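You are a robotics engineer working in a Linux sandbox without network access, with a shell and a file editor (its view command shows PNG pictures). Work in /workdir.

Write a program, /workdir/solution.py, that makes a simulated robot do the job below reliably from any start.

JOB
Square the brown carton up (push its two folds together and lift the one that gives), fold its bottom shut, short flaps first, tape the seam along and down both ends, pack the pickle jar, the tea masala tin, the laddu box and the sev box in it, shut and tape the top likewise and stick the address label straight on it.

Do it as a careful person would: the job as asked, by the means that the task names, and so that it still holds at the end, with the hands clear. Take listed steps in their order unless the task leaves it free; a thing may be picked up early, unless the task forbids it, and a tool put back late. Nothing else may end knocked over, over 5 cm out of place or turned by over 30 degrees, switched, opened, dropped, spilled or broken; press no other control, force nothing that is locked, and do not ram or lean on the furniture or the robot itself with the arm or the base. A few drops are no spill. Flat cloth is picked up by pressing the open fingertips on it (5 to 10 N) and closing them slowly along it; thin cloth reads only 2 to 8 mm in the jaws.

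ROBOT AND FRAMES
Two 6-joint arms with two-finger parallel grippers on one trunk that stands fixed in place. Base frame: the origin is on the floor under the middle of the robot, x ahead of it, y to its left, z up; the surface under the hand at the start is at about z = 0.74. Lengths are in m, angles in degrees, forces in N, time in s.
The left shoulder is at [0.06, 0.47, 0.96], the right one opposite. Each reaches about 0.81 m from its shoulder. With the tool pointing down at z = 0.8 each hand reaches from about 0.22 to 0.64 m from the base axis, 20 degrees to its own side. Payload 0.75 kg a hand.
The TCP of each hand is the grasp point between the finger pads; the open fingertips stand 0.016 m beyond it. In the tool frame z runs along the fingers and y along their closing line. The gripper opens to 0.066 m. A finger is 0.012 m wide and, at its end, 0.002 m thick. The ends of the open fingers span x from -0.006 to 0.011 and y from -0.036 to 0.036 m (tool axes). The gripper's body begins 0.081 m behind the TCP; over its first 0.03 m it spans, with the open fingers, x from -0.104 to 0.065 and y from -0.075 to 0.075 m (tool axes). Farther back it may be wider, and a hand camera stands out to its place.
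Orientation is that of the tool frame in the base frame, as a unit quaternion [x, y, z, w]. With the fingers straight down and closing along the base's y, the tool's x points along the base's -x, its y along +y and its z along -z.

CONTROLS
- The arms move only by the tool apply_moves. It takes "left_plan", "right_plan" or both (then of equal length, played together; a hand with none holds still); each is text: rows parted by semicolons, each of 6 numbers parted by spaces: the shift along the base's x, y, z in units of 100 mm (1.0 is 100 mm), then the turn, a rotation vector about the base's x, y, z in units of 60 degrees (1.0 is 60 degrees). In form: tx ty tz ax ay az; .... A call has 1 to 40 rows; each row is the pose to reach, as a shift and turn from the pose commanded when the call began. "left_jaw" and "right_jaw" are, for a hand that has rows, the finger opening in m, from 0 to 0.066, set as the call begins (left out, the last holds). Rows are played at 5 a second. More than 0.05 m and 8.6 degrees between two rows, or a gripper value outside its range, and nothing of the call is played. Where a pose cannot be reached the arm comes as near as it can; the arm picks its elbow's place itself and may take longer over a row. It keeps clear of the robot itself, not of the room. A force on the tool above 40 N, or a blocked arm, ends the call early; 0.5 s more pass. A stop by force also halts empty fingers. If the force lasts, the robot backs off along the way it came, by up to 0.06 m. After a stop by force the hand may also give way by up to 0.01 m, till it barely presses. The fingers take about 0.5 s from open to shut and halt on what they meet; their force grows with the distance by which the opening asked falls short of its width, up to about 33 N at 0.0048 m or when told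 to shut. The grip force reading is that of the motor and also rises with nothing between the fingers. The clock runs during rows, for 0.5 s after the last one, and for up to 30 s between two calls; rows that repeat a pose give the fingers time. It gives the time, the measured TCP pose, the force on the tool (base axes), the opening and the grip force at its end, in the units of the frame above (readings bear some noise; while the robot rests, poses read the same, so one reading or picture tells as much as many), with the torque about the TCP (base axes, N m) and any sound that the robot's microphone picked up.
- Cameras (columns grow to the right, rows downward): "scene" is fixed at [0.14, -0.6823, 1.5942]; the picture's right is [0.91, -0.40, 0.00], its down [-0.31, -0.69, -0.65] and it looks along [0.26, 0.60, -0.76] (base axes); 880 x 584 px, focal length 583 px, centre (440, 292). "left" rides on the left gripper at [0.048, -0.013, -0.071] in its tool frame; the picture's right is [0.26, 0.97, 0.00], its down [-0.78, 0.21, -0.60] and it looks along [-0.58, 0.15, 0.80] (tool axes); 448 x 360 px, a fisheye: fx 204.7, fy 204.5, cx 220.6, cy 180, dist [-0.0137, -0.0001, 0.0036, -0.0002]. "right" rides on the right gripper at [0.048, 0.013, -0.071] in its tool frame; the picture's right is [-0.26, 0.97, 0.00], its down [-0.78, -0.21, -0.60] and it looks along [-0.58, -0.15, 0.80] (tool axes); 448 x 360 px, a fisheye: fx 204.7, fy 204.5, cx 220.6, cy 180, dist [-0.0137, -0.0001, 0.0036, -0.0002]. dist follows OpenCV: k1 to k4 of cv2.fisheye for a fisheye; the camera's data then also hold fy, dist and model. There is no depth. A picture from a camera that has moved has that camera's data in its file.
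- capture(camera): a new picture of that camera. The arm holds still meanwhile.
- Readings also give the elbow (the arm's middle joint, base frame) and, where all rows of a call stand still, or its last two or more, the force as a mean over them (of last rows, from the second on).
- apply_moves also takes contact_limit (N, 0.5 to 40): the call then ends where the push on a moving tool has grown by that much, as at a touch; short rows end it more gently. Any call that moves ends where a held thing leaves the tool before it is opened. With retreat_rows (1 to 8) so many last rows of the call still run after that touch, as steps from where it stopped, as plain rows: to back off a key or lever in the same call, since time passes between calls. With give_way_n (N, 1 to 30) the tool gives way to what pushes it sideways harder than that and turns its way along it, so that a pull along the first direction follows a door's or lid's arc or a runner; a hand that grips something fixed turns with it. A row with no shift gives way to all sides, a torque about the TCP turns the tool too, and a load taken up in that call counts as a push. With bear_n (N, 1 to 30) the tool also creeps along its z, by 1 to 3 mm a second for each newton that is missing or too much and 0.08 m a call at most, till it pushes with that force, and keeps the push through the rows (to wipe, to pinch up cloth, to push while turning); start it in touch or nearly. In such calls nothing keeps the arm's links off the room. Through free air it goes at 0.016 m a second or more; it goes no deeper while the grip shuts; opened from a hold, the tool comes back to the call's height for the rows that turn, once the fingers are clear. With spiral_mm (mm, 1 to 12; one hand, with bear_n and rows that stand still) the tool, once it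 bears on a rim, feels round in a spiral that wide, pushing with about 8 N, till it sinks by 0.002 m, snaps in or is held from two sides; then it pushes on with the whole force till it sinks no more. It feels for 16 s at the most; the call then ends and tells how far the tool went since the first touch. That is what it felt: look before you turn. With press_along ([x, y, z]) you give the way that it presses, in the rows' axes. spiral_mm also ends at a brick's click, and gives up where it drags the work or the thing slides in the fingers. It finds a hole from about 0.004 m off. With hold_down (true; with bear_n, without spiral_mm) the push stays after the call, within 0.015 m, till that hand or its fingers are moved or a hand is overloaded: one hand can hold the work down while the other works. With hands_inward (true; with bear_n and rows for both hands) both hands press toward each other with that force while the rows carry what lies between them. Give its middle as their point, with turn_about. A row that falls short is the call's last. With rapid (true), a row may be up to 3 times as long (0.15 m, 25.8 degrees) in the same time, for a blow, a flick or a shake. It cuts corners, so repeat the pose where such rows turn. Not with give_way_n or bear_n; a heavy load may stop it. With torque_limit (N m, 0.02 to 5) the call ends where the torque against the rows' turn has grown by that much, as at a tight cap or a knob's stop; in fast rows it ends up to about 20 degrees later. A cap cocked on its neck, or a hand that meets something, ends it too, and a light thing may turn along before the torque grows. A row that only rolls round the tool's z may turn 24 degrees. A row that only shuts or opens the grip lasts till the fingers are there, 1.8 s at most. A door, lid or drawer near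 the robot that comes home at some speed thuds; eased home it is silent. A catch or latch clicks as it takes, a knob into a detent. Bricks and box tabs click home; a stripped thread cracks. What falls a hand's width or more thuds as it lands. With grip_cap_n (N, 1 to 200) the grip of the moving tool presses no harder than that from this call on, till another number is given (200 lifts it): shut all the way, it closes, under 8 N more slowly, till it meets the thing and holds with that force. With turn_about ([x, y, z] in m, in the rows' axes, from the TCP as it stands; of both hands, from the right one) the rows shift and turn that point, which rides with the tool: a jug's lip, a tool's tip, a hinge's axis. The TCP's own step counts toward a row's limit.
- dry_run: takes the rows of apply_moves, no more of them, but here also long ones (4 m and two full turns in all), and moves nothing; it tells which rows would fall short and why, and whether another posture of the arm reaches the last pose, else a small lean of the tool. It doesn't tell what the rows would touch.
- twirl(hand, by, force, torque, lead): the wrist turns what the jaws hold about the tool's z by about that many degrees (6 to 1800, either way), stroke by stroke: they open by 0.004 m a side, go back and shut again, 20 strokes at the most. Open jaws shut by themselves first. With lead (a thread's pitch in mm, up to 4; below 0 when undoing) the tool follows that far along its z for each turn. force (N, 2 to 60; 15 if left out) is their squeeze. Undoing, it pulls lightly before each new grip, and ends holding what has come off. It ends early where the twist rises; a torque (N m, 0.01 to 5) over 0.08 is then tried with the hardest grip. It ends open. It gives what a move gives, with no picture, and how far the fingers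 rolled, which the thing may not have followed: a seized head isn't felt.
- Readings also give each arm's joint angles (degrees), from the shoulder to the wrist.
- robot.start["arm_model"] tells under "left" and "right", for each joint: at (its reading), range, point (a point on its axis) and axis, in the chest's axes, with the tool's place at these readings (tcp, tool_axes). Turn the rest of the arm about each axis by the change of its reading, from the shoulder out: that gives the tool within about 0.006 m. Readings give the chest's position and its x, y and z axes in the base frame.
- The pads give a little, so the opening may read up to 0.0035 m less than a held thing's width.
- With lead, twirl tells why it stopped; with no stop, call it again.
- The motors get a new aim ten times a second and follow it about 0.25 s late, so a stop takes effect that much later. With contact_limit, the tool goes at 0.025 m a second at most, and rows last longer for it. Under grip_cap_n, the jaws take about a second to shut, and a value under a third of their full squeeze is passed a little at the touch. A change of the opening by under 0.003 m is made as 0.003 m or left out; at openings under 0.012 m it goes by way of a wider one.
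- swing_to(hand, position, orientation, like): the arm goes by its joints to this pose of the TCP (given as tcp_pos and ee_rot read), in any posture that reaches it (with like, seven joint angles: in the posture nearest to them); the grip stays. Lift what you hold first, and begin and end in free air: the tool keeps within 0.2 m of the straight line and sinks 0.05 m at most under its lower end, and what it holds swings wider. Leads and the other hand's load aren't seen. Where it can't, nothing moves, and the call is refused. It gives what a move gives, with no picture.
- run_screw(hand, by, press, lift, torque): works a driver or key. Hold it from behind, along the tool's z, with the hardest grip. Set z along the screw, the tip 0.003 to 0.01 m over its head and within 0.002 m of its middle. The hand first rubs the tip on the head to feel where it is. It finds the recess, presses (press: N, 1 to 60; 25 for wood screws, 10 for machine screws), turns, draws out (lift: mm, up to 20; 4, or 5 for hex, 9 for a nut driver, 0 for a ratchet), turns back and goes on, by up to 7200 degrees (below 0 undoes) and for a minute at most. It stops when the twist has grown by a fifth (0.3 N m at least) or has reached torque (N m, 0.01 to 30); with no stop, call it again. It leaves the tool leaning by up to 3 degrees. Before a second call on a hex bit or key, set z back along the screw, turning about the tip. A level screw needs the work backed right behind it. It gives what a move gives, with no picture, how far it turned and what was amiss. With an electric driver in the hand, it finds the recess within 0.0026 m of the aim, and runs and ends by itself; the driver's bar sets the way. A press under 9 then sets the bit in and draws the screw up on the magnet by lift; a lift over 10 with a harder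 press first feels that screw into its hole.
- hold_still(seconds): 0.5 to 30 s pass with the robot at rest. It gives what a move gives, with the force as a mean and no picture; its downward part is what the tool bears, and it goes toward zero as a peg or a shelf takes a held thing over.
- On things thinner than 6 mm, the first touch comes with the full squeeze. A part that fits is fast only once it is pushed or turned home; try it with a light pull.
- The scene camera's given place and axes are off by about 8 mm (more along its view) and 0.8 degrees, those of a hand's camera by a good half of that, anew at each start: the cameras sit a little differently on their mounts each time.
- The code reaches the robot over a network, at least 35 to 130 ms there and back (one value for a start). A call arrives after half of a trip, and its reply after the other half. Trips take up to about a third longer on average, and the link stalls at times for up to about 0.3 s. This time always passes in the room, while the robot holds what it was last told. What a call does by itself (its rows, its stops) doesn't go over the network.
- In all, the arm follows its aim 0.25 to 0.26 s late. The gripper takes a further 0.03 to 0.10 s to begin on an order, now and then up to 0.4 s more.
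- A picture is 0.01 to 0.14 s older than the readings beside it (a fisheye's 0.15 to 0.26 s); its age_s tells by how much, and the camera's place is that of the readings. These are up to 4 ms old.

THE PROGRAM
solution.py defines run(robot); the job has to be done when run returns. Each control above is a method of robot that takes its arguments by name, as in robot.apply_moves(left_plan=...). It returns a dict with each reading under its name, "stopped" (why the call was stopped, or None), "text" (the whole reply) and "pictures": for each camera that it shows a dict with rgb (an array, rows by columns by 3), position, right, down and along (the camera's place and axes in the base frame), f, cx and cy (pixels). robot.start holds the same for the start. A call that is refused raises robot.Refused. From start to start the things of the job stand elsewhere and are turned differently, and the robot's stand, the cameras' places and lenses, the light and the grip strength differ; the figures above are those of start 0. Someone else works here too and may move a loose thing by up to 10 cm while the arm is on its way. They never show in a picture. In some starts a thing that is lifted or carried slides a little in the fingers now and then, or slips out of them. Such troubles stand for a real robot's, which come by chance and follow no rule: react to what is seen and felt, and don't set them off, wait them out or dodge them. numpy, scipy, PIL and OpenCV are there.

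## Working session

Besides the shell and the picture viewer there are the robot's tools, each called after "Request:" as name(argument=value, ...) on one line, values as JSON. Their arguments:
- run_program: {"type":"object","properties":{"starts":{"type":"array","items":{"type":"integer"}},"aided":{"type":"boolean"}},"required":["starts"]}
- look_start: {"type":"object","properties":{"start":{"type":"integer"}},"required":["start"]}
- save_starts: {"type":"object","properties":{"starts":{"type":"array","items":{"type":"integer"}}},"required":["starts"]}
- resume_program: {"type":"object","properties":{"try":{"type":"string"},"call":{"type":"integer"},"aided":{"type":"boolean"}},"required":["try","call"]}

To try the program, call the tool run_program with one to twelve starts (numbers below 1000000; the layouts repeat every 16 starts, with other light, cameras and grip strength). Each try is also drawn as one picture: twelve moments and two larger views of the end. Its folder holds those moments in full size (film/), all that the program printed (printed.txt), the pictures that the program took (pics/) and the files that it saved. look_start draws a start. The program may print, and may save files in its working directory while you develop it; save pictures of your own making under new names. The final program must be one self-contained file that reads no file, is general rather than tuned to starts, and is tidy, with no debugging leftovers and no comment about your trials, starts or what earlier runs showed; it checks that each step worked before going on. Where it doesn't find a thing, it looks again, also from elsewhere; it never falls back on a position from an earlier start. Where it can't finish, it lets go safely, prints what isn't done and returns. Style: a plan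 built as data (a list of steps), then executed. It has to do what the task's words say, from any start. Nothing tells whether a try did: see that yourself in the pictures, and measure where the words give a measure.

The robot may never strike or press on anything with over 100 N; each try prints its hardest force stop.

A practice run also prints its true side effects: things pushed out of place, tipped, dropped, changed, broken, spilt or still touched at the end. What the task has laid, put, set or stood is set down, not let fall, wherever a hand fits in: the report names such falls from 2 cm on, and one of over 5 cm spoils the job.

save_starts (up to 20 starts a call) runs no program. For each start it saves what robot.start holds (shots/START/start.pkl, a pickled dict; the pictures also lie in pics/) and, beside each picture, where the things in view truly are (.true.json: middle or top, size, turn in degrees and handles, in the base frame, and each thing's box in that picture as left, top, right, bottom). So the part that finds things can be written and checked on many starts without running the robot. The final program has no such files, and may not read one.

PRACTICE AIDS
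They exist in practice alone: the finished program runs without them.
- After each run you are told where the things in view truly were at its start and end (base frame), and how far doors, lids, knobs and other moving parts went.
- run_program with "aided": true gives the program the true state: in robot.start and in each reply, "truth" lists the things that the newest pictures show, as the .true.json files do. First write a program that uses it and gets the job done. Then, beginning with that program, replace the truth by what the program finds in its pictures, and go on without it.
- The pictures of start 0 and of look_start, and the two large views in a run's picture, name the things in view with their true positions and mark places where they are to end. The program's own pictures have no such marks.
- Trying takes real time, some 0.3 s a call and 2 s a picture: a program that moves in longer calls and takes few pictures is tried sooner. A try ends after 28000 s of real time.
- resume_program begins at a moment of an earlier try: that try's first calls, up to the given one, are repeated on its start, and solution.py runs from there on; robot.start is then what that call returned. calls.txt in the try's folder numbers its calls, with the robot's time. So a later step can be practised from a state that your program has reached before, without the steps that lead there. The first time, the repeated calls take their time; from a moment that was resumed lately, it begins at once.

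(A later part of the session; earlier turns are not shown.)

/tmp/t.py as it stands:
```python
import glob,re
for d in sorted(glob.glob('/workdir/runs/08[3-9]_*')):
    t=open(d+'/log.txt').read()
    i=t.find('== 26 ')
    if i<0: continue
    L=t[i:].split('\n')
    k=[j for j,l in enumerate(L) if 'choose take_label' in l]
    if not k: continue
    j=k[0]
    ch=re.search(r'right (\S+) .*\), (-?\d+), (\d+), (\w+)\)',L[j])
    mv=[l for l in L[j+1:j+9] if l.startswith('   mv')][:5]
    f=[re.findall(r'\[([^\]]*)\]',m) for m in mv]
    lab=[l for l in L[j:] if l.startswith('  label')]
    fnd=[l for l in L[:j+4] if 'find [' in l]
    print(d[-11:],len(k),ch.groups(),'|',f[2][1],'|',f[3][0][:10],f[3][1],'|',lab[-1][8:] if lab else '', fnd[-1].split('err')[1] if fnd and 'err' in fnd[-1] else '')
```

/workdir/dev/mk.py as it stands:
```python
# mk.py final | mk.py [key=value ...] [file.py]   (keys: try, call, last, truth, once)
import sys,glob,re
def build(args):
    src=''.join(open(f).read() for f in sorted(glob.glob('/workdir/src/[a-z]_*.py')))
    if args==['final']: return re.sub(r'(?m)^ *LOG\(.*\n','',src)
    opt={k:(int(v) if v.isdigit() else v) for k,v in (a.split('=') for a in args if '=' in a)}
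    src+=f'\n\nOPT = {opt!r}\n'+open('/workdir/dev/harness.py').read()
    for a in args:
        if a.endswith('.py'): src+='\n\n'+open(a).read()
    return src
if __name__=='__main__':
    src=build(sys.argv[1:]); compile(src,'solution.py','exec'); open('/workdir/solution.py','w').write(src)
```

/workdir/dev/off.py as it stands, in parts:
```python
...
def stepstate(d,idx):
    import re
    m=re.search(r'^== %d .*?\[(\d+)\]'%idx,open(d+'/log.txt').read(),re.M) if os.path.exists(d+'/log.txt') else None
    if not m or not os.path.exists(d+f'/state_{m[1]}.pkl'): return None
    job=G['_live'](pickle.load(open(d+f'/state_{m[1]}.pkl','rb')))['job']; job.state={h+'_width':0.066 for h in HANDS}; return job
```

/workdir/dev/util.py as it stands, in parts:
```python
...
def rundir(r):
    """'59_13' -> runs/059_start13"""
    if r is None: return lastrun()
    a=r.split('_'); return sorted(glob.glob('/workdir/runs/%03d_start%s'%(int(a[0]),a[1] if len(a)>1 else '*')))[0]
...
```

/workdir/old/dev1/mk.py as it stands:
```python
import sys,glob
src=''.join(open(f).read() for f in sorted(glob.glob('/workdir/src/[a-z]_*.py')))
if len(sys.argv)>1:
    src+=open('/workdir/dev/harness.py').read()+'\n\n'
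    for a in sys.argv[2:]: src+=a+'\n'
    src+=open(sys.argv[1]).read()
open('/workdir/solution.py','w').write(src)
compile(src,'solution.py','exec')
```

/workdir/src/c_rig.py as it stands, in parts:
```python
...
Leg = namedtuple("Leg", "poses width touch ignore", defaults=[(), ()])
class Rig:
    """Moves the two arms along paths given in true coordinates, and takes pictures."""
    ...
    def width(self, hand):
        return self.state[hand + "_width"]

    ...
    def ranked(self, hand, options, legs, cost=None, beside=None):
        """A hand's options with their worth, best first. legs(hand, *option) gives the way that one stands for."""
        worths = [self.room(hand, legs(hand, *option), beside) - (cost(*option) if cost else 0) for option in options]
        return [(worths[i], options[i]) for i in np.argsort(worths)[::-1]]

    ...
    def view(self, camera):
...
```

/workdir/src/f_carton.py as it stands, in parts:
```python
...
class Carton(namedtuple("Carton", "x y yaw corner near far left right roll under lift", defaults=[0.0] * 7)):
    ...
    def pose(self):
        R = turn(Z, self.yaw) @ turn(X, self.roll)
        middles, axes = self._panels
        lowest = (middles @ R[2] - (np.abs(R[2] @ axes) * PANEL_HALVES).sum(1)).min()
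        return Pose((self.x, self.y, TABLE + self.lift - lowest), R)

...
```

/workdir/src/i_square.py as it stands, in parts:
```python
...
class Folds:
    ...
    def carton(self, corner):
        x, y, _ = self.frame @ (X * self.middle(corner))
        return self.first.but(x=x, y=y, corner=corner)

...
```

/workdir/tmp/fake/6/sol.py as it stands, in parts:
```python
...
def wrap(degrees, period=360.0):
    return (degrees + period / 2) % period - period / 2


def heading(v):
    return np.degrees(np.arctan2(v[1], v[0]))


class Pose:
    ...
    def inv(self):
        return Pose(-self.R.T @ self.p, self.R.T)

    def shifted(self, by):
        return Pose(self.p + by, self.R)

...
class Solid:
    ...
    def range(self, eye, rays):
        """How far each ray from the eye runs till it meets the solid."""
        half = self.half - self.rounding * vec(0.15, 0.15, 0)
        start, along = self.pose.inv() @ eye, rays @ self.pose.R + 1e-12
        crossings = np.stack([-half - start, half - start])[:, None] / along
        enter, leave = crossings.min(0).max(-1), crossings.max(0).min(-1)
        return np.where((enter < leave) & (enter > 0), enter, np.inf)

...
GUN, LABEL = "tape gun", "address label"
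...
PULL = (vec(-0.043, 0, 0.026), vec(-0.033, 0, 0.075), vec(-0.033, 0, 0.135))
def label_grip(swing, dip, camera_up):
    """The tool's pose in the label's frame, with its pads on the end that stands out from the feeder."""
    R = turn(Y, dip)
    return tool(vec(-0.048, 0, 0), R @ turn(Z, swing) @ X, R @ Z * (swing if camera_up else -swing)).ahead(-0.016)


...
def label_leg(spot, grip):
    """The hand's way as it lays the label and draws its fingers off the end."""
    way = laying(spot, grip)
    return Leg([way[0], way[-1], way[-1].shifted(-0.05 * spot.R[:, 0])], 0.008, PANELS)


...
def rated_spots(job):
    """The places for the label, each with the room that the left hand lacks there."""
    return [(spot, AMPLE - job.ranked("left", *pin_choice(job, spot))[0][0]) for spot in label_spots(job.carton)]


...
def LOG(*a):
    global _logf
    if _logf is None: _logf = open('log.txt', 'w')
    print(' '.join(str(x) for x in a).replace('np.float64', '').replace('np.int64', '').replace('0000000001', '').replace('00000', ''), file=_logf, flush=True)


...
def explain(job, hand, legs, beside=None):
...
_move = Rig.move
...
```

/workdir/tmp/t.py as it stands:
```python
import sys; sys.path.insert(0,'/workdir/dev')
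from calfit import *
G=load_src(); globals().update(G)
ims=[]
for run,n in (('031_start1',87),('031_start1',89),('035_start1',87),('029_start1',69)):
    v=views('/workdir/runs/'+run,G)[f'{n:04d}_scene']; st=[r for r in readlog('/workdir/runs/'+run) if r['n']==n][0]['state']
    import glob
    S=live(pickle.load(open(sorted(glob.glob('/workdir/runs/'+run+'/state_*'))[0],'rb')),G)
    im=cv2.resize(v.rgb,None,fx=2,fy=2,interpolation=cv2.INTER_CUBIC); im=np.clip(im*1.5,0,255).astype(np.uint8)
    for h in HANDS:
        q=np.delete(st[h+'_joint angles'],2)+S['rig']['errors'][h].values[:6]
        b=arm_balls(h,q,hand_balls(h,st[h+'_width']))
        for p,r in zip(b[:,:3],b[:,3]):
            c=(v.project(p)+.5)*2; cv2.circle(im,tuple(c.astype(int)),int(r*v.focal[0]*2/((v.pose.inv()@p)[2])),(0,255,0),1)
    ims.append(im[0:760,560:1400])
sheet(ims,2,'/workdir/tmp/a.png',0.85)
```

```bash
cd /workdir; sed -i 's/ch.groups()/ch.groups() if ch else L[j][18:28]+L[j][-40:]/' /tmp/t.py; python3 /tmp/t.py | cut -c1-190; sed -n 1,140p src/c_rig.py
```

```text
/083_start1 1 l right 0.bject at 0x7f9aaf876330>, 45, 38, True)  | -1, 1, 1 | 0, 0, 1, 0 -8, -4, 11 | [0.0017 0.0175 1.5951] 0.96  [8. 7.] -0.1
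083_start11 1 l right 0.ject at 0x7f09177f5250>, -45, 38, True)  | -2, -1, 1 | 1, 0, 3, 0 -10, 4, 14 | [-0.0005 -0.0219  0.1066] 0.9  [-11.  -9.] -0.8
083_start12 1 l right 0.bject at 0x7f8a53e5c530>, 75, 38, True)  | -1, 1, 0 | 0, 0, 5, 1 -7, -4, 14 | [-0.0001 -0.0204  1.7191] 0.94  [2. 5.] 0.5
083_start13 1 l right 0.ject at 0x7f0625d9fb90>, -45, 38, True)  | -2, -1, 1 | -1, -1, 2, -11, 3, 14 | [ 0.0055 -0.0208  1.4112] 0.64  [11. -2.] -0.7
083_start14 1 l right 0.bject at 0x7f0d6d46e570>, 75, 38, True)  | -1, 1, 3 | 0, 0, 3, 1 -5, -4, 14 | [ 0.0097 -0.0234  1.9861] 0.93  [7. 8.] -0.7
083_start15 1 l right 0.ect at 0x7f9f9742aab0>, -70, 38, False)  | -1, 0, 3 | 1, 0, 6, - -6, 0, 20 | [-0.0038 -0.0191 -1.145 ] 0.92  [-5. -2.] 0.3
/083_start3 1 l right 0.ject at 0x7f9e9a50ffb0>, -50, 38, True)  | -2, -1, 1 | -1, -1, 4, -11, 4, 14 | [ 0.0044 -0.021  -1.2613] 0.93  [16. -1.] 0.2
/083_start5 1 l right 0.ect at 0x7f0780882210>, -80, 38, False)  | -1, -1, 3 | 1, 0, 4, - -5, -1, 16 | [-0.0048 -0.0186 -1.0448] 0.95  [-2. -3.] 0.9
/083_start6 1 l right 0.bject at 0x7f592a600230>, 65, 30, True)  | -2, 1, 2 | 3, 0, 8, 1 -3, 0, 18 | [  0.1386   0.1165 -59.3971] 0.19  [ -2. -11.] -2.0
/083_start7 1 l right 0.ject at 0x7ffba4f1eab0>, -45, 38, True)  | -2, -1, 2 | 2, -1, 5,  -8, 0, 22 | [ 0.0072 -0.0207  0.4504] 0.88  [ 5. -2.] -1.2
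/083_start8 1 l right 0.ect at 0x7f71b0330890>, -65, 38, False)  | -2, -3, 2 | 1, 0, 6, - -5, -1, 17 | [ 0.0001 -0.0167 -0.0997] 0.96  [-3. -1.] -0.6
084_start32 1 ('0.0147', '-40', '30', 'True') | -1, 0, 1 | 1, 0, 3, 0 -8, 2, 15 | [ 0.0142 -0.0187  0.4119] 0.86  [ 4. -0.] 0.2
084_start34 1 ('0.015', '70', '38', 'True') | -2, 1, 2 | -1, 0, 3,  -10, -6, 16 | [-0.0057 -0.0207  0.5445] 0.92  [ 4. -0.] 0.2
084_start35 1 ('0.0095', '-50', '38', 'True') | -2, 0, 1 | 0, 0, 2, 0 -6, 4, 12 | [ 0.0075 -0.0206 -3.5804] 0.89  [15. -2.] 0.2
084_start36 1 ('0.008', '55', '38', 'True') | -3, 1, 4 | -1, 1, 2,  -10, -4, 14 | [ 0.0018 -0.0184  1.0724] 0.82  [-1.  1.] -0.8
084_start37 1 ('0.0028', '-75', '38', 'False') | -2, -1, 3 | 1, 0, 5, - -4, 1, 17 | [-0.0013 -0.0212 -1.4266] 0.95  [ 1. -3.] 0.5
084_start39 1 ('0.0145', '-45', '38', 'True') | -2, -1, 2 | 2, 0, 4, 0 -8, 2, 20 | [0.008  0.0198 1.0182] 0.76  [ 3. -3.] -1.8
084_start41 1 ('-0.0081', '-75', '30', 'False') | -2, -1, 2 | 0, 0, 4, - -1, 0, 14 | [-0.0064 -0.0459 23.115 ] 0.87  [1. 1.] 0.6
084_start42 2 ('0.0141', '-40', '30', 'True') | -2, -1, 2 | -1, 1, 2,  2, 1, -3 | [0.0004 0.0161 1.2487] 0.84  [11.  4.] 0.8
084_start46 1 ('0.0108', '70', '38', 'True') | -2, 1, 2 | 1, 0, 6, 1 -3, -2, 19 | [-0.0009 -0.0208  2.0966] 0.84  [11.  7.] -0.5
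085_start33 2 ('0.0121', '45', '38', 'True') | -2, 1, 1 | 0, 0, 3, 0 -11, -2, 15 | [0.0001 0.0227 2.8682] 0.91  [9. 7.] 0.1
085_start38 1 ('0.0152', '-45', '30', 'True') | -2, -2, 2 | 1, 0, 3, - -8, 2, 14 | [ 0.011  -0.0211  2.3073] 0.86  [ -2. -15.] -2.7
085_start40 1 ('0.0099', '70', '25', 'True') | -2, 0, 2 | 0, 0, 2, 1 -5, -2, 11 | [-0.0048 -0.0172  0.374 ] 0.93  [ 1. -4.] -0.9
085_start43 1 ('0.0132', '-45', '38', 'True') | -2, 0, 3 | 3, -1, 8,  -12, 3, 26 | [ 0.0127  0.0222 -0.5721] 0.91  [-7. -7.] -0.6
085_start44 1 ('0.0108', '75', '38', 'True') | -2, 0, 1 | -1, 0, 4,  -6, -5, 13 | [ 0.0055 -0.0215  0.2119] 0.92  [3. 5.] 0.4
085_start45 1 ('0.0147', '-45', '38', 'True') | -2, -1, 2 | -1, -1, 3, -12, 4, 19 | [ 0.0024  0.0221 -1.2384] 0.87  [ 7. -4.] -0.4
085_start47 1 ('0.0076', '-70', '38', 'False') | -2, -2, 2 | 0, 0, 5, - -7, 1, 20 | [-0.0012 -0.0172 -0.2595] 0.96  [-5.  0.] 0.4
085_start49 1 ('0.0114', '45', '38', 'True') | -3, 2, 1 | 0, 0, 1, 0 -10, -4, 14 | [0.0038 0.0235 3.0007] 0.89  [9. 5.] -0.1
085_start52 1 ('0.0087', '55', '38', 'True') | -2, 2, 1 | 0, 0, 2, 0 -6, -3, 10 | [ 0.0032 -0.0213  2.4537] 0.86  [-2.  4.] -0.1
085_start61 1 ('0.0142', '-45', '38', 'True') | -3, 0, 2 | 0, -1, 5,  -12, 2, 22 | [0.0105 0.02   1.0366] 0.95  [11. -3.] -0.1
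088_start68 1 ('0.0075', '55', '38', 'True') | -1, 0, -2 | 0, 0, 5, 0 -9, -5, 13 | [ 0.001  -0.0215  1.908 ] 0.9  [-0.  3.] -1.0
088_start71 1 ('0.0147', '-45', '38', 'True') | -1, -1, 1 | 2, -1, 5,  -10, 2, 20 | [0.0053 0.016  0.0801] 0.86  [ 5. -3.] -1.2
088_start73 1 ('-0.009', '-75', '30', 'False') | -2, -1, 2 | 1, 0, 5, - -3, 0, 18 | [-0.0027 -0.0407 20.5695] 0.98  [ 3. -0.] 0.4
088_start75 1 ('0.0147', '-45', '38', 'True') | -2, 0, 3 | 0, 0, 0, 0 -10, 4, 12 | [-0.0002  0.0226 -0.1427] 0.88  [-14.  -6.] -0.4
088_start76 1 ('0.0122', '75', '38', 'True') | -2, 0, 3 | 0, 0, 3, 1 -6, -2, 10 | [ 0.0042 -0.0165  4.3359] 0.87  [3. 5.] 0.3
088_start78 1 ('0.007', '75', '38', 'True') | -2, 1, 0 | -1, 0, 3,  -8, -2, 12 | [ 0.0053 -0.0189  2.0121] 0.81  [8. 8.] -0.5
088_start82 1 ('0.0149', '70', '38', 'True') | -3, 0, 2 | -2, 1, 2,  -8, -5, 14 | [-0.0081 -0.0215  1.3918] 0.94  [ 2. -0.] 0.0
088_start86 1 ('0.0145', '-40', '30', 'True') | -2, -1, 1 | 2, 0, 7, 0 -10, -1, 22 | [ 0.0109 -0.0232 -0.1812] 0.96  [ -5. -14.] -1.8


def friction_band(q):
    """How far each joint's order must lead its angle, in degrees, to move it backward and forward."""
    lever = (np.linalg.norm(UPPER_ARM) * np.sin(np.radians(q[1] + 11.2)) + FOREARM * np.sin(np.radians(q[1] + q[2]))) / 0.55
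    half = vec(0.25, 0.4 + 1.0 * lever, 0.55, 0.22, 0.3, 0.2)
    middle = vec(0, -0.6 * lever, 0, 0, 0, 0)
    return middle - half, middle + half


AMPLE, CRAMPED = 0.02, -0.008

# A part of a hand's way: its poses, the opening of its jaws, the things its fingers may meet and those left out of account.
Leg = namedtuple("Leg", "poses width touch ignore", defaults=[(), ()])


class Rig:
    """Moves the two arms along paths given in true coordinates, and takes pictures."""

    def __init__(self, robot):
        self.robot = robot
        self.state = robot.start
        self.errors = {hand: ArmErrors(hand) for hand in HANDS}
        self.aim, self.wish, self.lead = {}, {}, {hand: np.zeros(6) for hand in HANDS}
        self.load = {hand: np.zeros((0, 4)) for hand in HANDS}
        self.solids = {"table": [block((0.7, 0, TABLE - 0.1), (1.04, 2.0, 0.2))],
                       "trunk": [block((-0.1, 0, 0.63), (0.55, 1.4, 0.41))],
                       "leaflet": [block((0.1, 0, 0.15), (0.2, 0.5, 0.34)).placed(Pose((0.61, 0, TABLE), turn(Y, 30)))]}
        for hand in HANDS:
            self.sync(hand)

    def read(self, hand):
        return Pose(self.state[hand + "_tcp_pos"], Rotation.from_quat(self.state[hand + "_ee_rot"]).as_matrix())

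    def joints(self, hand):
        return np.delete(np.array(self.state[hand + "_joint angles"], float), 2)

    def width(self, hand):
        return self.state[hand + "_width"]

    def force(self, hand):
        return np.array(self.state[hand + "_ft_force"], float)

    def pose(self, hand):
        """Where the tool truly is."""
        return self.errors[hand].true_pose(self.read(hand), self.joints(hand))

    def true_joints(self, hand):
        return self.wish[hand] + self.errors[hand].values[:6]

    def goal(self, hand):
        """Where the tool was last told to be."""
        return chain(hand, self.true_joints(hand))[2]

    def sync(self, hand):
        """Takes the arm's present place as the one it was told, so that the next move makes up for the rest."""
        self.wish[hand] = joints_for(hand, self.read(hand))[0]
        self.aim[hand] = chain(hand, self.wish[hand] + self.lead[hand])[2]

    def move(self, left=None, right=None, speed=0.12, spin=35.0, jaws=None, rest=0, by_joints=False, free=True,
             **options):
        """Takes the hands through waypoints in step with each other.

        free names the hands that end in free air (True: all that move)."""
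        ways = {hand: [way] if isinstance(way, Pose) else list(way)
                for hand, way in zip(HANDS, (left, right)) if way is not None}
        free = list(ways) if free is True else free or ()
        for hand in jaws or ():
            ways.setdefault(hand, [self.goal(hand)])
        count = max(len(way) for way in ways.values())
        ways = {hand: [self.goal(hand)] + way + [way[-1]] * (count - len(way)) for hand, way in ways.items()}
        rows = self._orders(self._paced(ways, min(speed / 5, 0.04), min(spin / 5, 7.0), by_joints))
        rows += [rows[-1]] * rest
        options.update({hand + "_jaw": float(np.clip(width, 0, 0.066)) for hand, width in (jaws or {}).items()})
        size = int(np.ceil(len(rows) / np.ceil(len(rows) / 40)))
        for first in range(0, len(rows), size):
            self._play(rows[first:first + size], options)
        LOG('   mv', self.robot.n, *[(h[0], (self.goal(h).to(self.pose(h)) * np.repeat([1000, 57.3], 3)).round(0).astype(int).tolist(), self.force(h).round(0).astype(int).tolist()) for h in ways])
        for hand in free:
            self.sync(hand)

    def wait(self, seconds):
        self.state = self.robot.hold_still(seconds=seconds)

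    def balls(self, hand, angles=None, width=None):
        """The balls that cover an arm and its load at each of a series of true joint angles."""
        angles = [self.true_joints(hand)] if angles is None else angles
        on_tool = np.r_[self.load[hand], hand_balls(hand, self.width(hand) if width is None else width)]
        return np.array([arm_balls(hand, q, on_tool) for q in angles])

    def gaps(self, balls, touch=(), ignore=()):
        """For each set of balls, its least gap to the things in the room. Fingers and load may touch some of them."""
        least = np.full(len(balls), 1.0)
        for name, solids in self.solids.items():
            part = balls[:, -BEHIND_FINGERS:] if name in touch else balls
            for solid in solids if name not in ignore else ():
                least = np.minimum(least, (solid.distance(part[..., :3]) - part[..., 3]).min(1))
        return least

    def leeway(self, hand, angles):
        """How many degrees true joint angles, and their readings, keep from the joints' limits."""
        both = np.array([angles, angles - self.errors[hand].values[:6]])
        return min((both - JOINT_RANGE[:, 0]).min(), (JOINT_RANGE[:, 1] - both).min())

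    def ease(self, hand, poses):
        """The joint angles along poses, and how far they keep from all limits, reckoned as a length."""
        angles, spare = (np.array(part) for part in zip(*(joints_for(hand, pose) for pose in poses)))
        limits = min(self.leeway(hand, angles) - 2, angles[:, 4].min() - 15, 60 - np.abs(np.diff(angles, axis=0)).max(initial=0))
        return angles, min(0.6 * (spare.min() - 0.004), 0.002 * limits)

    def sweep(self, hand, leg):
        return self.balls(hand, self.ease(hand, leg.poses)[0], leg.width)

    def room(self, hand, legs, beside=None):
        """The least gap that an arm keeps along legs: to things, to its own limits and to the balls beside it."""
        least = AMPLE
        for leg in legs:
            angles, slack = self.ease(hand, leg.poses)
            if slack < 0:
                return slack - 0.1
            balls = self.balls(hand, angles, leg.width)
            least = min(least, slack, self.gaps(balls, leg.touch, leg.ignore).min())
            if beside is not None:
                least = min(least, apart(balls[:, None], beside).min() - 0.012)
        return least - 0.002 * np.abs(angles[:, [3, 5]]).max() / 90

    def ranked(self, hand, options, legs, cost=None, beside=None):
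        """A hand's options with their worth, best first. legs(hand, *option) gives the way that one stands for."""
        worths = [self.room(hand, legs(hand, *option), beside) - (cost(*option) if cost else 0) for option in options]
        return [(worths[i], options[i]) for i in np.argsort(worths)[::-1]]

    def choose(self, hand, options, legs, cost=None, beside=None):
        """The option that leaves a hand most room, beside the other arm as it stands or as given."""
        beside = self.balls(other(hand)) if beside is None else beside
        worth, option = self.ranked(hand, list(options), legs, cost, beside)[0]
        LOG('  choose', caller(), hand, round(worth, 4), option, explain(self, hand, legs(hand, *option), beside))
        if worth + (cost(*option) if cost else 0) < CRAMPED:
            raise Failure(f"the {hand} hand has no room")
        return option
```

```bash
cd /workdir; cat dev/harness.py; ls dev; sed -n 140,300p src/c_rig.py
```

```text
# ================= dev harness (not in the final program)
import pickle, json, time, traceback, os, sys
np.set_printoptions(precision=4, suppress=True, linewidth=200)
OPT = globals().get('OPT', {})
FAKE = globals().get('FAKE')
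if 'at' in OPT:
    for _item in str(OPT['at']).split(','):
        _run, _start, _call = _item.split('_')
        if os.getcwd().endswith('_start' + _start): OPT.update({'try': f'{int(_run):03d}_start{_start}', 'call': int(_call)})


class Spy:
    def __init__(self, robot):
        self._r, self.start, self.Refused = robot, robot.start, robot.Refused
        self.n = OPT.get('call', 0); self.last = robot.start
        self.truth = {t['name']: t for t in robot.start.get('truth', [])}; self.fresh = []
        self.f = open('log.pkl', 'wb'); self.tag = ''

    def __getattr__(self, name):
        def call(**kw):
            self.n += 1
            r = getattr(self._r, name)(**kw)
            if 'time_s' in r and 'left_tcp_pos' in r: self.last = r
            self.fresh = r.get('truth', []) or []
            for t in self.fresh: self.truth[t['name']] = t
            pickle.dump(dict(n=self.n, name=name, kw=kw, reply={k: v for k, v in r.items() if k != 'pictures'}, tag=self.tag,
                             state={k: v for k, v in self.last.items() if k not in ('pictures', 'text', 'truth', 'arm_model')}), self.f)
            self.f.flush()
            if r.get('stopped'): LOG(f'  [{self.n}] stopped:', r['stopped'])
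            if r.get('heard'): LOG(f'  [{self.n}] heard', r['heard'])
            return r
        return call


_logf = None


def LOG(*a):
    global _logf
    if _logf is None: _logf = open('log.txt', 'w')
    print(' '.join(str(x) for x in a).replace('np.float64', '').replace('np.int64', '').replace('0000000001', '').replace('00000', ''), file=_logf, flush=True)


def _plain(o):
    if isinstance(o, Carton): return {'__carton__': [float(x) for x in o]}
    if isinstance(o, dict): return {k: _plain(v) for k, v in o.items()}
    if isinstance(o, (list, tuple)): return type(o)(_plain(v) for v in o)
    if hasattr(o, '__dict__') and type(o).__name__ in globals() and not isinstance(o, np.ndarray):
        d = {k: _plain(v) for k, v in o.__dict__.items() if k not in ('robot', 'state', 'colours', 'murk', 'evidences', 'views')}
        return {'__cls__': type(o).__name__, **d, **({'evidences': {}} if isinstance(o, View) else {})}
    return o


def _live(o):
    if isinstance(o, dict):
        if '__carton__' in o: return Carton(*o['__carton__'])
        d = {k: _live(v) for k, v in o.items() if k != '__cls__'}
        if '__cls__' in o:
            if 'cylinder' in d: d['rounding'] = d['half'][0] if d.pop('cylinder') else 0.0
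            obj = object.__new__(globals()[o['__cls__']]); obj.__dict__.update(d); return obj
        return d
    if isinstance(o, (list, tuple)): return type(o)(_live(v) for v in o)
    return o


def keep(kind, n, **things):
    if FAKE: return
    os.makedirs('v', exist_ok=True); pickle.dump(_plain(things), open(f'v/{n:04d}_{kind}.pkl', 'wb'))


_oldview = Rig.view


def _view(self, camera):
    v = _oldview(self, camera); v.n = self.robot.n; v.camera = camera
    v.truth = list(self.robot.fresh)
    if not FAKE:
        os.makedirs('v', exist_ok=True); pickle.dump(_plain(v), open(f'v/{self.robot.n:04d}_{camera}.pkl', 'wb'))
    return v


Rig.view = _view


def true_carton(T, guess):
    """Carton in the canonical frame nearest to guess, from a truth list; also the tilt that it can't express."""
    T = {t['name'].replace('brown carton', '').strip(): t for t in T if 'brown carton' in t['name']}
    th = T['left wall']['now'] if 'left wall' in T else 180 - T['back wall']['now'] if 'back wall' in T else None
    if th is None: return None, 0
    c, s = cos_sin(th)
    W = {'front': vec(-0.07 * c, 0.07 * s + 0.002, 0), 'back': vec(0.07 * c, -0.07 * s - 0.002, 0),
         'left': vec(-0.105 - 0.002 * s, -0.002 * c, 0), 'right': vec(0.105 + 0.002 * s, 0.002 * c, 0)}
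    out = []
    for n, t in T.items():
        w = n.split()
        if n == '': out.append((W['front'], t['centre']))
        elif w[-1] == 'wall': out.append((W[w[0]], t['centre']))
        elif w[-1] == 'flap': out.append((W[w[0]] + Z * (0.048 if w[0] in ('front', 'back') else 0.044) * (1 if w[1] == 'top' else -1), t['pivot']))
    if len(out) < 4: return None, 0
    a, b = np.array([o[0] for o in out]), np.array([o[1] for o in out])
    R = Rotation.align_vectors(b - b.mean(0), a - a.mean(0))[0].as_matrix(); p = b.mean(0) - R @ a.mean(0)
    if guess.under > 45: end, names = 'top', ('back', 'front', 'left', 'right'); th = 180 - th
    else: end, names = 'bottom', ('front', 'back', 'left', 'right'); R = R @ turn(X, 180)
    roll = np.degrees(np.arctan2(R[2, 1], R[2, 2])); snapped = 90.0 * round(roll / 90)
    flaps = [T.get(f'{n} {end} flap', {}).get('now', g) for n, g in zip(names, guess[4:8])]
    return Carton(p[0], p[1], heading(R[:, 0]), th, *flaps, snapped, guess.under), np.hypot(roll - snapped, np.degrees(R[2, 0]))


def explain(job, hand, legs, beside=None):
    out = []
    for k, leg in enumerate(legs):
        angles, slack = job.ease(hand, leg.poses)
        spare = [joints_for(hand, p)[1] for p in leg.poses]
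        out.append((slack, f'L{k} reach@{np.argmin(spare)}' if abs(min(spare) - 0.004 - slack) < 1e-9 else f'L{k} joints {angles.min(0).round()}..{angles.max(0).round()}'))
        balls = job.balls(hand, angles, leg.width)
        for name, solids in job.solids.items():
            if name in leg.ignore: continue
            f = balls.shape[1] - BEHIND_FINGERS if name in leg.touch else 0
            for s in solids:
                d = s.distance(balls[:, f:, :3]) - balls[:, f:, 3]; i, j = np.unravel_index(d.argmin(), d.shape)
                out.append((d.min(), f'L{k}@{i} ball{j + f} {name}'))
        if beside is not None: out.append((apart(balls[:, None], beside).min() - 0.012, f'L{k} other arm'))
    d, text = min(out)
    return f'<{d * 1000:.0f} {text}>' if d < 0.006 else ''


def caller(): return [f.name for f in traceback.extract_stack() if f.name not in ('caller', 'choose', 'choose_pair', 'best_pair')][-1]


def troubled(job, e):
    tb = traceback.extract_tb(e.__traceback__)[1:]
    return ('  (again)',) if tb[0].name == 'logged' else (f'!! [{job.robot.n}] recovery {job.attempt}', repr(e), [(f.name, f.lineno) for f in tb])


def fmt(c): return '(%.0f %.0f %.1f th%.1f n%.0f f%.0f l%.0f r%.0f R%.0f)' % (c.x * 1000, c.y * 1000, *c[2:9])


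_track = track_carton


def track_carton(views, guesses, rigid=False):
    if FAKE: return guesses[0], 1.0
    t0 = time.time(); c, q = _track(views, guesses, rigid)
    T = {t['name']: t for v in views for t in v.truth}
    t, tilt = true_carton(list(T.values()), guesses[0]) if T else (None, 0)
    keep('track', views[-1].n, views=[f'{v.n:04d}_{v.camera}' for v in views], guesses=list(guesses), rigid=rigid, truth=t, found=c)
    LOG(f'  track [{views[-1].n}] {fmt(c)} q{q:.2f} {time.time() - t0:.1f}s' + (f' true {fmt(t)}' + (f' tilt {tilt:.0f}' if tilt > 2 else '') if t else ''))
    if t and OPT.get('truth') and (q < 0.55 or (np.abs(np.array(c[:9]) - t[:9]) > (0.012, 0.012, 3, 4, 15, 15, 15, 15, 1)).any()):
        LOG('    -> truth used'); return t, 1.0
    return c, q


def true_thing(T, name):
    t = {t['name']: t for t in T}.get('red tape gun' if name == GUN else name)
    if t is None: return None
    P = flat_pose(*t['centre'][:2], t['yaw'] + (90 if name == LABEL else 0), THINGS[name].level)
    return P @ Pose((0.141, -0.05, 0)) if name == GUN else P


_find = find_thing


def find_thing(views, name, near=None, reach=0.12):
    if FAKE: return (near or true_thing(FAKE['world'], name)), 1.0
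    t0 = time.time(); P, q = _find(views, name, near, reach)
    t = true_thing([t for v in views for t in v.truth], name)
    keep('find' + name[:3], views[-1].n, views=[f'{v.n:04d}_{v.camera}' for v in views], name=name, near=near, reach=reach, truth=t, found=P)
    LOG(f'  find [{views[-1].n}] {name} {(P.p[:2] * 1000).round(0)} {heading(P.R[:, 0]):.1f} q{q:.2f} {time.time() - t0:.1f}s'
        + (f' err {((P.p - t.p)[:2] * 1000).round(0)} {wrap(heading(P.R[:, 0]) - heading(t.R[:, 0]), 180):.1f}' if t else ''))
    if t and OPT.get('truth') and (P.gap(Pose(t.p, P.R))[0] > 0.012 or q < 0.45 or name not in (JAR, TIN) and abs(wrap(heading(P.R[:, 0]) - heading(t.R[:, 0]), 180)) > 5):
        return (t if near is None or t.gap(near)[1] < 90 else t @ Pose(R=turn(Z, 180))), 1.0
    return P, q


def true_gun(T, G0):
    t = {t['name']: t for t in T}.get('red tape gun')
    if t is None or not t.get('handles'): return None
    h, c = np.array(t['handles'][0]), np.array(t['centre']); d = G0.R.T @ (c - h)
    R = G0.R @ turn(Y, -np.degrees(np.arctan2(d[2], d[0]))); R = R @ turn(Z, heading(R.T @ (c - h)) - 10.25)
    return Pose((h + c) / 2 - R @ vec(-0.188, 0.0415, 0), R)


_held = find_held


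def find_held(view, name, expected, pivot, spread):
    if FAKE: return expected, 1.0
    P, q = _held(view, name, expected, pivot, spread); t = true_gun(view.truth, expected) if name == GUN else None
    keep('held' + name[:3], view.n, views=[f'{view.n:04d}_{view.camera}'], name=name, expected=expected, spread=spread, truth=t, found=P)
    def six(Q): return (Pose().to(expected.inv() @ Q) * np.repeat([1000, 57.3], 3)).round(0)
    LOG(f'  held [{view.n}] {name} {six(P)} q{q:.2f}' + (f' true {six(t)}' if t else ''))
    return (t, 1.0) if t and OPT.get('truth') else (P, q)


if FAKE:
    bare_spots = lambda job: []
    find_table_top = lambda views: np.array([(JOB.edge.p[0], 0), (JOB.edge.p[0], -0.62), (0.9, -0.62), (0.9, 0)], np.float32)[:, None]
    label_on_carton = lambda job: label_spots(job.carton)[0] if job.robot.tag[:5] == 'press' or 'LAID' in FAKE else FAKE.update(LAID=1)
_move = Rig.move


def _spied(self, *a, **k):
    try: _move(self, *a, **k)
    finally:
        if OPT.get('spy') and not FAKE and self.robot.n >= OPT.get('spy') and self.carton is not None:
            v = self.view('scene'); t, tilt = true_carton(v.truth, self.carton); text = fmt(t) + f' tilt {tilt:.0f}' if t else ''
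            if t and self.held.get('right', [0])[0] == GUN:
                E = self.pose('right') @ self.held['right'][1].inv(); g = true_gun(v.truth, E)
                for name, P in (('told', self.goal('right') @ self.held['right'][1].inv()), ('true', g)):
                    if P is not None:
                        P = (t.top if name == 'true' else self.carton.top).inv() @ P
                        text += f' {name} {(P.p * 1000).round(0)} lean {np.degrees(np.arctan2(P.R[0, 0], -P.R[2, 0])):.0f}'
            LOG(f'     spy [{v.n}]', text)


Rig.move = _spied


def run(robot):
    robot = Spy(robot); first = 0; t0 = time.time()
    if 'call' in OPT:
        S = _live(pickle.load(open(f'/workdir/runs/{OPT["try"]}/state_{OPT["call"]}.pkl', 'rb')))
        job, first = S['job'], OPT.get('first', S['index']); job.robot, job.state = robot, robot.start
        for k, v in Job(robot if FAKE else type('R', (), dict(start={**robot.start, 'pictures': S.get('pictures') or pickle.load(open('/workdir/shots/0/start.pkl', 'rb'))['pictures']}))).__dict__.items(): job.__dict__.setdefault(k, v)
        job.post = job.post or job.carton
    else:
        job = Job(robot)
    for index in range(first, OPT.get('last', len(PLAN) - 1) + 1):
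        words, step, *arguments = PLAN[index]; robot.tag = words
        LOG(f'== {index} {words} [{robot.n}] sim {robot.last["time_s"]:.0f} real {time.time() - t0:.0f}')
        if FAKE and FAKE['before'](job, index): continue
        if not FAKE: pickle.dump(_plain(dict(job=job, index=index)), open(f'state_{robot.n}.pkl', 'wb'))

        def logged(job, *arguments):
            try: step(job, *arguments)
            except Exception as e:
                LOG(f'!! [{robot.n}] attempt {job.attempt}', repr(e), [(f.name, f.lineno) for f in traceback.extract_tb(e.__traceback__)[1:]])
                if OPT.get('once') or FAKE: raise SystemExit from e
                raise
        try: trouble = carry_out(job, logged, *arguments)
        except SystemExit as e:
            trouble = e
            if not isinstance(e.__cause__, (Failure, robot.Refused)): LOG(traceback.format_exc())
            if not FAKE: job.view('scene')
        if trouble is not None:
            LOG('STOPPED at', index, words)
            if not FAKE and not OPT.get('once'): give_up(job, trouble, index)
            return
    if not FAKE: pickle.dump(_plain(dict(job=job, index=index + 1)), open(f'state_{robot.n}.pkl', 'wb'))
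    LOG(f'== END [{robot.n}] sim {robot.last["time_s"]:.0f} real {time.time() - t0:.0f}')
    if 'after' in globals(): after(job)
allfake.sh
e_nopin.py
ed.py
ends.py
fails
fake.py
harness.py
lay2.py
layouts.pkl
lg
mk.py
mklay.py
off.py
reg.py
regcmp.py
rl.py
show.py
summ.sh
t_col.py
t_ev.py
t_find.py
t_fk.py
t_fl.py
t_fl2.py
t_fv.py
t_gun.py
t_gun2.py
t_hug.py
t_k.py
t_lay.py
t_spread.py
t_station.py
t_station2.py
t_tape.py
t_things.py
t_track.py
util.py
v

    def best_pair(self, options, legs, cost=None):
        """The most room that both hands can have, also between them on their last legs, and the options that give it."""
        options = options if isinstance(options, dict) else dict.fromkeys(HANDS, list(options))
        best = [[(worth, option, self.sweep(hand, legs(hand, *option)[-1]))
                 for worth, option in self.ranked(hand, list(options[hand]), legs, cost)[:30]] for hand in HANDS]

        def least(a, b):
            return min(a[0], b[0], apart(a[2], b[2]).min() - 0.012)
        pair = max(product(*best), key=lambda pair: least(*pair) + 0.1 * (pair[0][0] + pair[1][0]))
        LOG('  choose', caller(), round(least(*pair), 4), [(round(p[0], 4), p[1], explain(self, h, legs(h, *p[1]))) for h, p in zip(HANDS, pair)])
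        return least(*pair), {hand: choice[1] for hand, choice in zip(HANDS, pair)}

    def choose_pair(self, options, legs, cost=None):
        room, pair = self.best_pair(options, legs, cost)
        if room < CRAMPED:
            raise Failure("the hands have no room")
        return pair

    def back_off(self, *hands):
        """Takes hands a short way out of what they are at: backward and upward, as far as there is room for that."""
        def legs(hand, *direction):
            return [Leg([self.goal(hand).shifted(distance * unit(direction)) for distance in (0.02, 0.045)], self.width(hand))]
        ways = {}
        for hand in hands:
            usual = unit(Z - self.goal(hand).R[:, 2])
            directions = [tuple(usual)] + [way for way in product((-1, 0, 1), (-1, 0, 1), (0, 0.5, 1.5)) if any(way)]
            best = self.ranked(hand, directions, legs, lambda *way: -0.01 * unit(way) @ usual, self.balls(other(hand)))[0][1]
            ways[hand] = legs(hand, *best)[0].poses[-1]
        self.move(**ways, speed=0.1)

    def travel(self, left=None, right=None, jaws=None, speed=0.25, spin=42.0, rest=0):
        """Takes the hands through free air to poses, round whatever stands in the way."""
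        targets = {hand: pose for hand, pose in zip(HANDS, (left, right)) if pose is not None}
        widths = {hand: (jaws or {}).get(hand, self.width(hand)) for hand in HANDS}
        ends = {hand: (self.true_joints(hand), joints_for(hand, targets[hand])[0] if hand in targets
                       else self.true_joints(hand)) for hand in HANDS}
        for margin in (0.022, 0.01):
            for routes in self._routes(ends, widths, margin):
                LOG('  narrow route') if margin < 0.02 else None
                ways = {hand: [chain(hand, q)[2] for q in routes[hand][1:]] for hand in targets}
                return self.move(**ways, jaws=jaws, speed=speed * min(1, 60 * margin), spin=spin, rest=rest, by_joints=True)
        raise Failure("there is no free way for the " + " and ".join(targets) + " arm")

    def _routes(self, ends, widths, margin):
        """Series of joint angles from start to end for both arms that keep clear of everything."""
        dice = np.random.default_rng(0)

        def sweep(hand, route):
            share = np.linspace(0, 1, 13)[:, None]
            return self.balls(hand, np.concatenate([a + share * (b - a) for a, b in zip(route, route[1:])]), widths[hand])

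        def clear(gaps, *sweeps):
            strides = sum(np.linalg.norm(np.diff(balls[:, -BEHIND_FINGERS - 1], axis=0), axis=1) for balls in sweeps)
            gain = 5.5 * margin * np.r_[0, np.cumsum(strides)]
            first, last = (min(0.7 * gap, gap - 0.003) for gap in gaps[[0, -1]])
            return (gaps >= np.minimum(np.minimum(first + gain, last + gain[-1] - gain), margin)).all()

        def detours(hand):
            def stretch(q):
                return np.linalg.norm((chain(hand, q)[0][3] - shoulder(hand))[:2])
            start, end = ends[hand]
            farthest = max(0.47, stretch(start), stretch(end)) if len(self.load[hand]) else np.inf
            yield [start, start + (end - start) / 3, end + (start - end) / 3, end]
            if np.abs(end - start).max() > 1.0:
                for size in np.linspace(0.03, 0.25, 150):
                    vias = []
                    for q, far in ((start, end), (end, start)):
                        pose = chain(hand, q + dice.uniform(0, 0.3) * (far - q) * dice.integers(2))[2]
                        pose = pose.shifted(size * (dice.normal(size=3) * 0.4 + Z * dice.random())).ahead(-size * dice.random())
                        angles, slack = self.ease(hand, [pose])
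                        vias += [angles[0]] if slack > 0.016 and stretch(angles[0]) < farthest else []
                    if len(vias) == 2:
                        yield [start, *vias, end]

        found = {hand: [] for hand in HANDS}
        sources = {hand: detours(hand) for hand in HANDS}
        for _ in range(150):
            for hand in HANDS:
                route = next(sources[hand], None)
                balls = None if route is None else sweep(hand, route)
                if route is not None and clear(self.gaps(balls), balls):
                    found[hand].append((route, balls))
                    for partner, others in found[other(hand)][:6]:
                        if clear(apart(balls, others) - 0.015, balls, others):
                            yield {hand: route, other(hand): partner}

    def _paced(self, ways, stride, swing, by_joints):
        """True joint angles at even paces along the ways. An arm that begins at a limit may move away from it."""
        dense = {hand: [way[0]] for hand, way in ways.items()}
        least_spare = {hand: min(0.001, joints_for(hand, way[0])[1] - 0.001) for hand, way in ways.items()}
        least_leeway = {hand: min(0.0, self.leeway(hand, self.true_joints(hand)) - 0.3) for hand in ways}
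        for hand, way in ways.items():
            q = self.true_joints(hand)
            for b in way[1:]:
                start, q = q, joints_for(hand, b)[0]
                parts = np.linspace(0, 1, 25)[1:] if by_joints else [1.0]
                dense[hand] += [chain(hand, start + t * (q - start))[2] if t < 1 else b for t in parts]
        costs = np.max([[max(a.gap(b)[0] / stride, a.gap(b)[1] / swing, 1e-6) for a, b in zip(way, way[1:])]
                        for way in dense.values()], axis=0)
        clock = np.r_[0, np.cumsum(costs)]
        ticks = np.linspace(0, clock[-1], int(np.ceil(clock[-1])) + 1)[1:]
        paces = {hand: [self.true_joints(hand)] for hand in ways}
        for place in np.interp(ticks, clock, np.arange(len(clock))):
            for hand, way in dense.items():
                i = min(int(place), len(way) - 2)
                pose = way[i].nudged((place - i) * way[i].to(way[i + 1]))
                q, spare = joints_for(hand, pose)
                leap = np.abs(q - paces[hand][-1]).max()
                if spare < least_spare[hand] or self.leeway(hand, q) < least_leeway[hand] or leap > 45:
                    LOG('   path', hand, q.round(0), round(spare, 4))
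                    raise Failure(f"the {hand} arm can't follow its path")
                paces[hand].append(q)
        return paces

    def _orders(self, paces):
        """Rows of (pose to order, angles wished, lead), with each joint led by what its friction takes."""
        rows = [{hand: (self.aim[hand], self.wish[hand], self.lead[hand]) for hand in paces}]
        for k in range(1, len(next(iter(paces.values())))):
            row = {}
            for hand, angles in paces.items():
                wish = angles[k] - self.errors[hand].values[:6]
                lead = np.clip(rows[-1][hand][2] + 4 * (angles[k] - angles[k - 1]), *friction_band(wish))
                row[hand] = (chain(hand, wish + lead)[2], wish, lead)
            last = rows[-1]
            parts = int(np.max([np.array(last[hand][0].gap(row[hand][0])) / (0.048, 8.3) for hand in row])) + 1
            rows += [{hand: (last[hand][0].nudged(t * last[hand][0].to(row[hand][0])), *row[hand][1:]) for hand in row}
                     for t in np.arange(1, parts + 1) / parts]
        return rows[1:]

    def _play(self, rows, options):
        """Plays rows, and goes on after those that fall only a little short."""
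        scale, shortfall = np.repeat([10.0, 3 / np.pi], 3), 0.0
        while rows:
            plans = {hand + "_plan": ";".join(" ".join(f"{v:.5f}" for v in self.aim[hand].to(row[hand][0]) * scale)
                                              for row in rows) for hand in rows[0]}
            self.state = self.robot.apply_moves(**plans, **options)
            short = re.search(r"out of reach.*?row (\d+).*?short by ([\d.]+) m", self.state["text"])
            LOG('   short', self.robot.n, len(rows), short[0][46:]) if short else None
            played, shortfall = (int(short[1]), shortfall + float(short[2])) if short else (len(rows), shortfall)
            stopped = self.state["stopped"] or ("out of reach" if shortfall > 0.025 else None)
            for hand, last in rows[played - 1].items():
                self.aim[hand], self.wish[hand], self.lead[hand] = last
                if stopped:
                    self.lead[hand] = np.zeros(6)
                    self.sync(hand)
            if stopped:
                raise (Slipped if "left the tool" in stopped else Failure)("a move was " + stopped.split(";")[0])
            rows = rows[played:]

    def view(self, camera):
        view = View(self.robot.capture(camera=camera)["pictures"][camera])
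        if camera in HANDS:
            view.read, view.joints = view.pose, self.joints(camera)
            view.pose = self.errors[camera].true_camera(view.read, view.joints)
        for hand in HANDS:
            q = self.joints(hand) + self.errors[hand].values[:6]
            view.hide(arm_balls(hand, q, hand_balls(hand, self.width(hand))) + (0, 0, 0, 0.004))
        return view
```

```bash
cd /workdir/dev; cat > /tmp/t.py <<'EOF'
from off import *
for r in ('88_73','84_41','84_37','83_8'):
    job=stepstate(rundir(r),26)
    if job is None: print('no',r); continue
    place=job.places[LABEL]
    print(r,'label',place.p,heading(place.R[:,0]),'carton',job.carton[:3])
    def legs(hand, spot, lack, *form):
        grip = label_grip(*form)
        return [Leg([place @ grip.shifted(by) for by in (PULL[0], -0.035 * X, 0 * X)], 0.03, [LABEL]), label_leg(spot, grip)]
    forms = list(product([*range(-90, -39, 5), *range(40, 91, 5)], (25, 30, 38,45), (True, False)))
    spots=rated_spots(job)
    opts=[s+f for s in spots for f in forms]
    rk=job.ranked('right',opts,legs,lambda spot,lack,*f:0.7*lack)
    seen=set()
    for w,o in rk:
        if o[2:] in seen: continue
        seen.add(o[2:]); 
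        print('  %.4f'%w,[i for i,s in enumerate(spots) if s[0] is o[0]],o[2:],explain(job,'right',legs('right',*o)))
        if len(seen)>9: break
EOF
PYTHONPATH=/workdir/dev:$PYTHONPATH python3 /tmp/t.py 2>&1 | tail -50; grep -n "^def hand_balls" -B12 -A22 ../src/b_arm.py
```

```text
88_73 label [ 0.3367 -0.4541  0.8155] -9.563249200152557 carton (0.36461856315006225, -0.13176495460987733, -35.26309132672843)
  0.0019 [1] (-75, 30, False) <5 L0@1 ball34 trunk>
  0.0012 [1] (-75, 38, False) <5 L0@0 ball18 trunk>
  -0.0002 [1] (-80, 38, False) <3 L0@2 ball32 near>
  -0.0007 [1] (-75, 45, False) <3 L0@0 ball18 trunk>
  -0.0014 [1] (-80, 45, False) <2 L0@2 ball32 near>
  -0.0016 [1] (-80, 30, False) <2 L0@1 ball34 trunk>
  -0.0033 [1] (-70, 25, False) <-0 L0@1 ball34 trunk>
  -0.0036 [1] (-70, 30, False) <-0 L0@0 ball18 trunk>
  -0.0061 [3] (-70, 38, False) <-3 L0@0 ball18 trunk>
  -0.0069 [1] (-75, 25, False) <-4 L0@1 ball34 trunk>
84_41 label [ 0.334  -0.4537  0.8165] -9.257022779102826 carton (0.36281173219114426, -0.13119176053395915, -35.708025787725916)
  0.0013 [1] (-75, 30, False) <5 L0@0 ball18 trunk>
  0.0012 [1] (-80, 38, False) <5 L0@2 ball32 near>
  0.0001 [1] (-80, 45, False) <4 L0@2 ball32 near>
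  -0.0014 [1] (-80, 30, False) <2 L0@1 ball34 trunk>
  -0.0022 [1] (-75, 38, False) <1 L0@0 ball18 trunk>
  -0.0042 [1] (-75, 45, False) <-1 L0@0 ball18 trunk>
  -0.0046 [1] (-70, 25, False) <-1 L0@0 ball18 trunk>
  -0.0059 [1] (-75, 25, False) <-3 L0@1 ball34 trunk>
  -0.0069 [3] (-85, 30, False) <-3 L0@2 ball32 near>
  -0.0070 [1] (-70, 30, False) <-4 L0@0 ball18 trunk>
84_37 label [ 0.3853 -0.4616  0.815 ] 6.796502875902261 carton (0.3664877077818627, -0.1354880395964824, -35.5954770246161)
  0.0163 [1] (-75, 45, False) 
  0.0138 [1] (-75, 38, False) 
  0.0125 [2] (45, 45, False) 
  0.0125 [2] (45, 45, True) 
  0.0124 [2] (50, 45, True) 
  0.0124 [2] (50, 45, False) 
  0.0121 [1] (-80, 38, False) 
  0.0116 [1] (-80, 45, False) 
  0.0105 [1] (-70, 45, False) 
  0.0083 [2] (40, 45, False) 
83_8 label [ 0.3904 -0.3955  0.8175] -0.2721358620249364 carton (0.41114830717080314, -0.06419092258556429, -17.469105476953082)
  0.0179 [1] (-60, 45, False) 
  0.0177 [1] (-65, 45, False) 
  0.0177 [1] (-65, 38, False) 
  0.0175 [1] (-70, 45, False) 
  0.0170 [1] (-55, 45, False) 
  0.0161 [1] (-60, 38, False) 
  0.0154 [1] (-70, 38, False) 
  0.0148 [1] (-65, 30, False) 
  0.0136 [1] (-50, 45, False) 
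  0.0131 [0] (85, 45, False) 
83-# ---------------------------------------------------------------- room to move
84-
85-FINGER_BALLS = [(0.002, 0.001, 0.012, 0.005)] + [
86-    (side * x, y, z, radius) for side in (-1, 1) for x, y, z, radius in
87-    ((0.005, 0.004, 0.0, 0.006), (0.01, 0.007, -0.017, 0.009), (0.016, 0.011, -0.04, 0.012), (0.014, 0.012, -0.063, 0.014))]
88-BODY_BALLS = ([(x, y, -0.098, 0.018) for x in (-0.012, 0.012) for y in (-0.058, -0.03, 0, 0.03, 0.058)]
89-              + [(0, y, -0.087, 0.011) for y in (-0.069, 0.069)]
90-              + [(0, 0, -0.125, 0.035), (0, 0, -0.16, 0.037), (0, 0, -0.2, 0.044)] + [(-0.045, 0, -0.125, 0.02)]
91-              + [(-0.081, y, z, 0.023) for y in (-0.008, 0.008) for z in (-0.104, -0.135)])
92-BEHIND_FINGERS = len(BODY_BALLS) + 11
93-
94-
95:def hand_balls(hand, width):
96-    """Balls (x, y, z and radius, in the tool's frame) that cover a hand; those of the fingers come first."""
97-    fingers = [(x, side * (y + width / 2), z, radius) for side in (-1, 1) for x, y, z, radius in FINGER_BALLS]
98-    return np.array(fingers + BODY_BALLS + [(0.05, -0.013 * SIDE[hand], z, 0.017) for z in (-0.083, -0.1)])
99-
100-
101-def arm_balls(hand, q, on_tool):
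102-    points, _, pose = chain(hand, q)
103-    links = [(*(points[0] + t * (points[2] - points[0])), 0.045) for t in (0.6, 0.8, 1.0)]
104-    links += [(*(points[2] + t * (points[3] - points[2])), 0.036) for t in np.arange(1, 7) / 7]
105-    return np.r_[np.c_[pose @ on_tool[:, :3], on_tool[:, 3]], links]
106-
107-
108-def apart(a, b):
109-    """The least gap between two sets of balls, or between each pair of two series of sets."""
110-    gaps = np.linalg.norm(a[..., :, None, :3] - b[..., None, :, :3], axis=-1) - a[..., :, None, 3] - b[..., None, :, 3]
111-    return gaps.min((-1, -2))
```

```bash
cd /workdir; cat > dev/e_lab.py <<'EOF'
def _spied(self, *a, **k):
    try: _move(self, *a, **k)
    finally:
        T = {}
        for cam in ('scene', 'right', 'left'):
            v = self.view(cam); T.update({t['name']: t for t in v.truth})
        t = T.get(LABEL)
        if t and 'right' in self.held:
            E = self.pose('right') @ self.held['right'][1].inv()
            LOG(f'     spy [{v.n}] label in grip frame', (E.inv() @ np.array(t['centre']) * 1000).round(0), 'yaw', round(wrap(t['yaw'] + 90 - heading(E.R[:, 0]), 180), 1), 'w', self.width('right'), t['centre'], t['size'])
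        elif t: LOG(f'     spy [{v.n}]', t)
Rig.move = _spied
EOF
python3 dev/mk.py at=88_73_396 first=26 last=26 once=1 dev/e_lab.py
```

```text
(no output)
```

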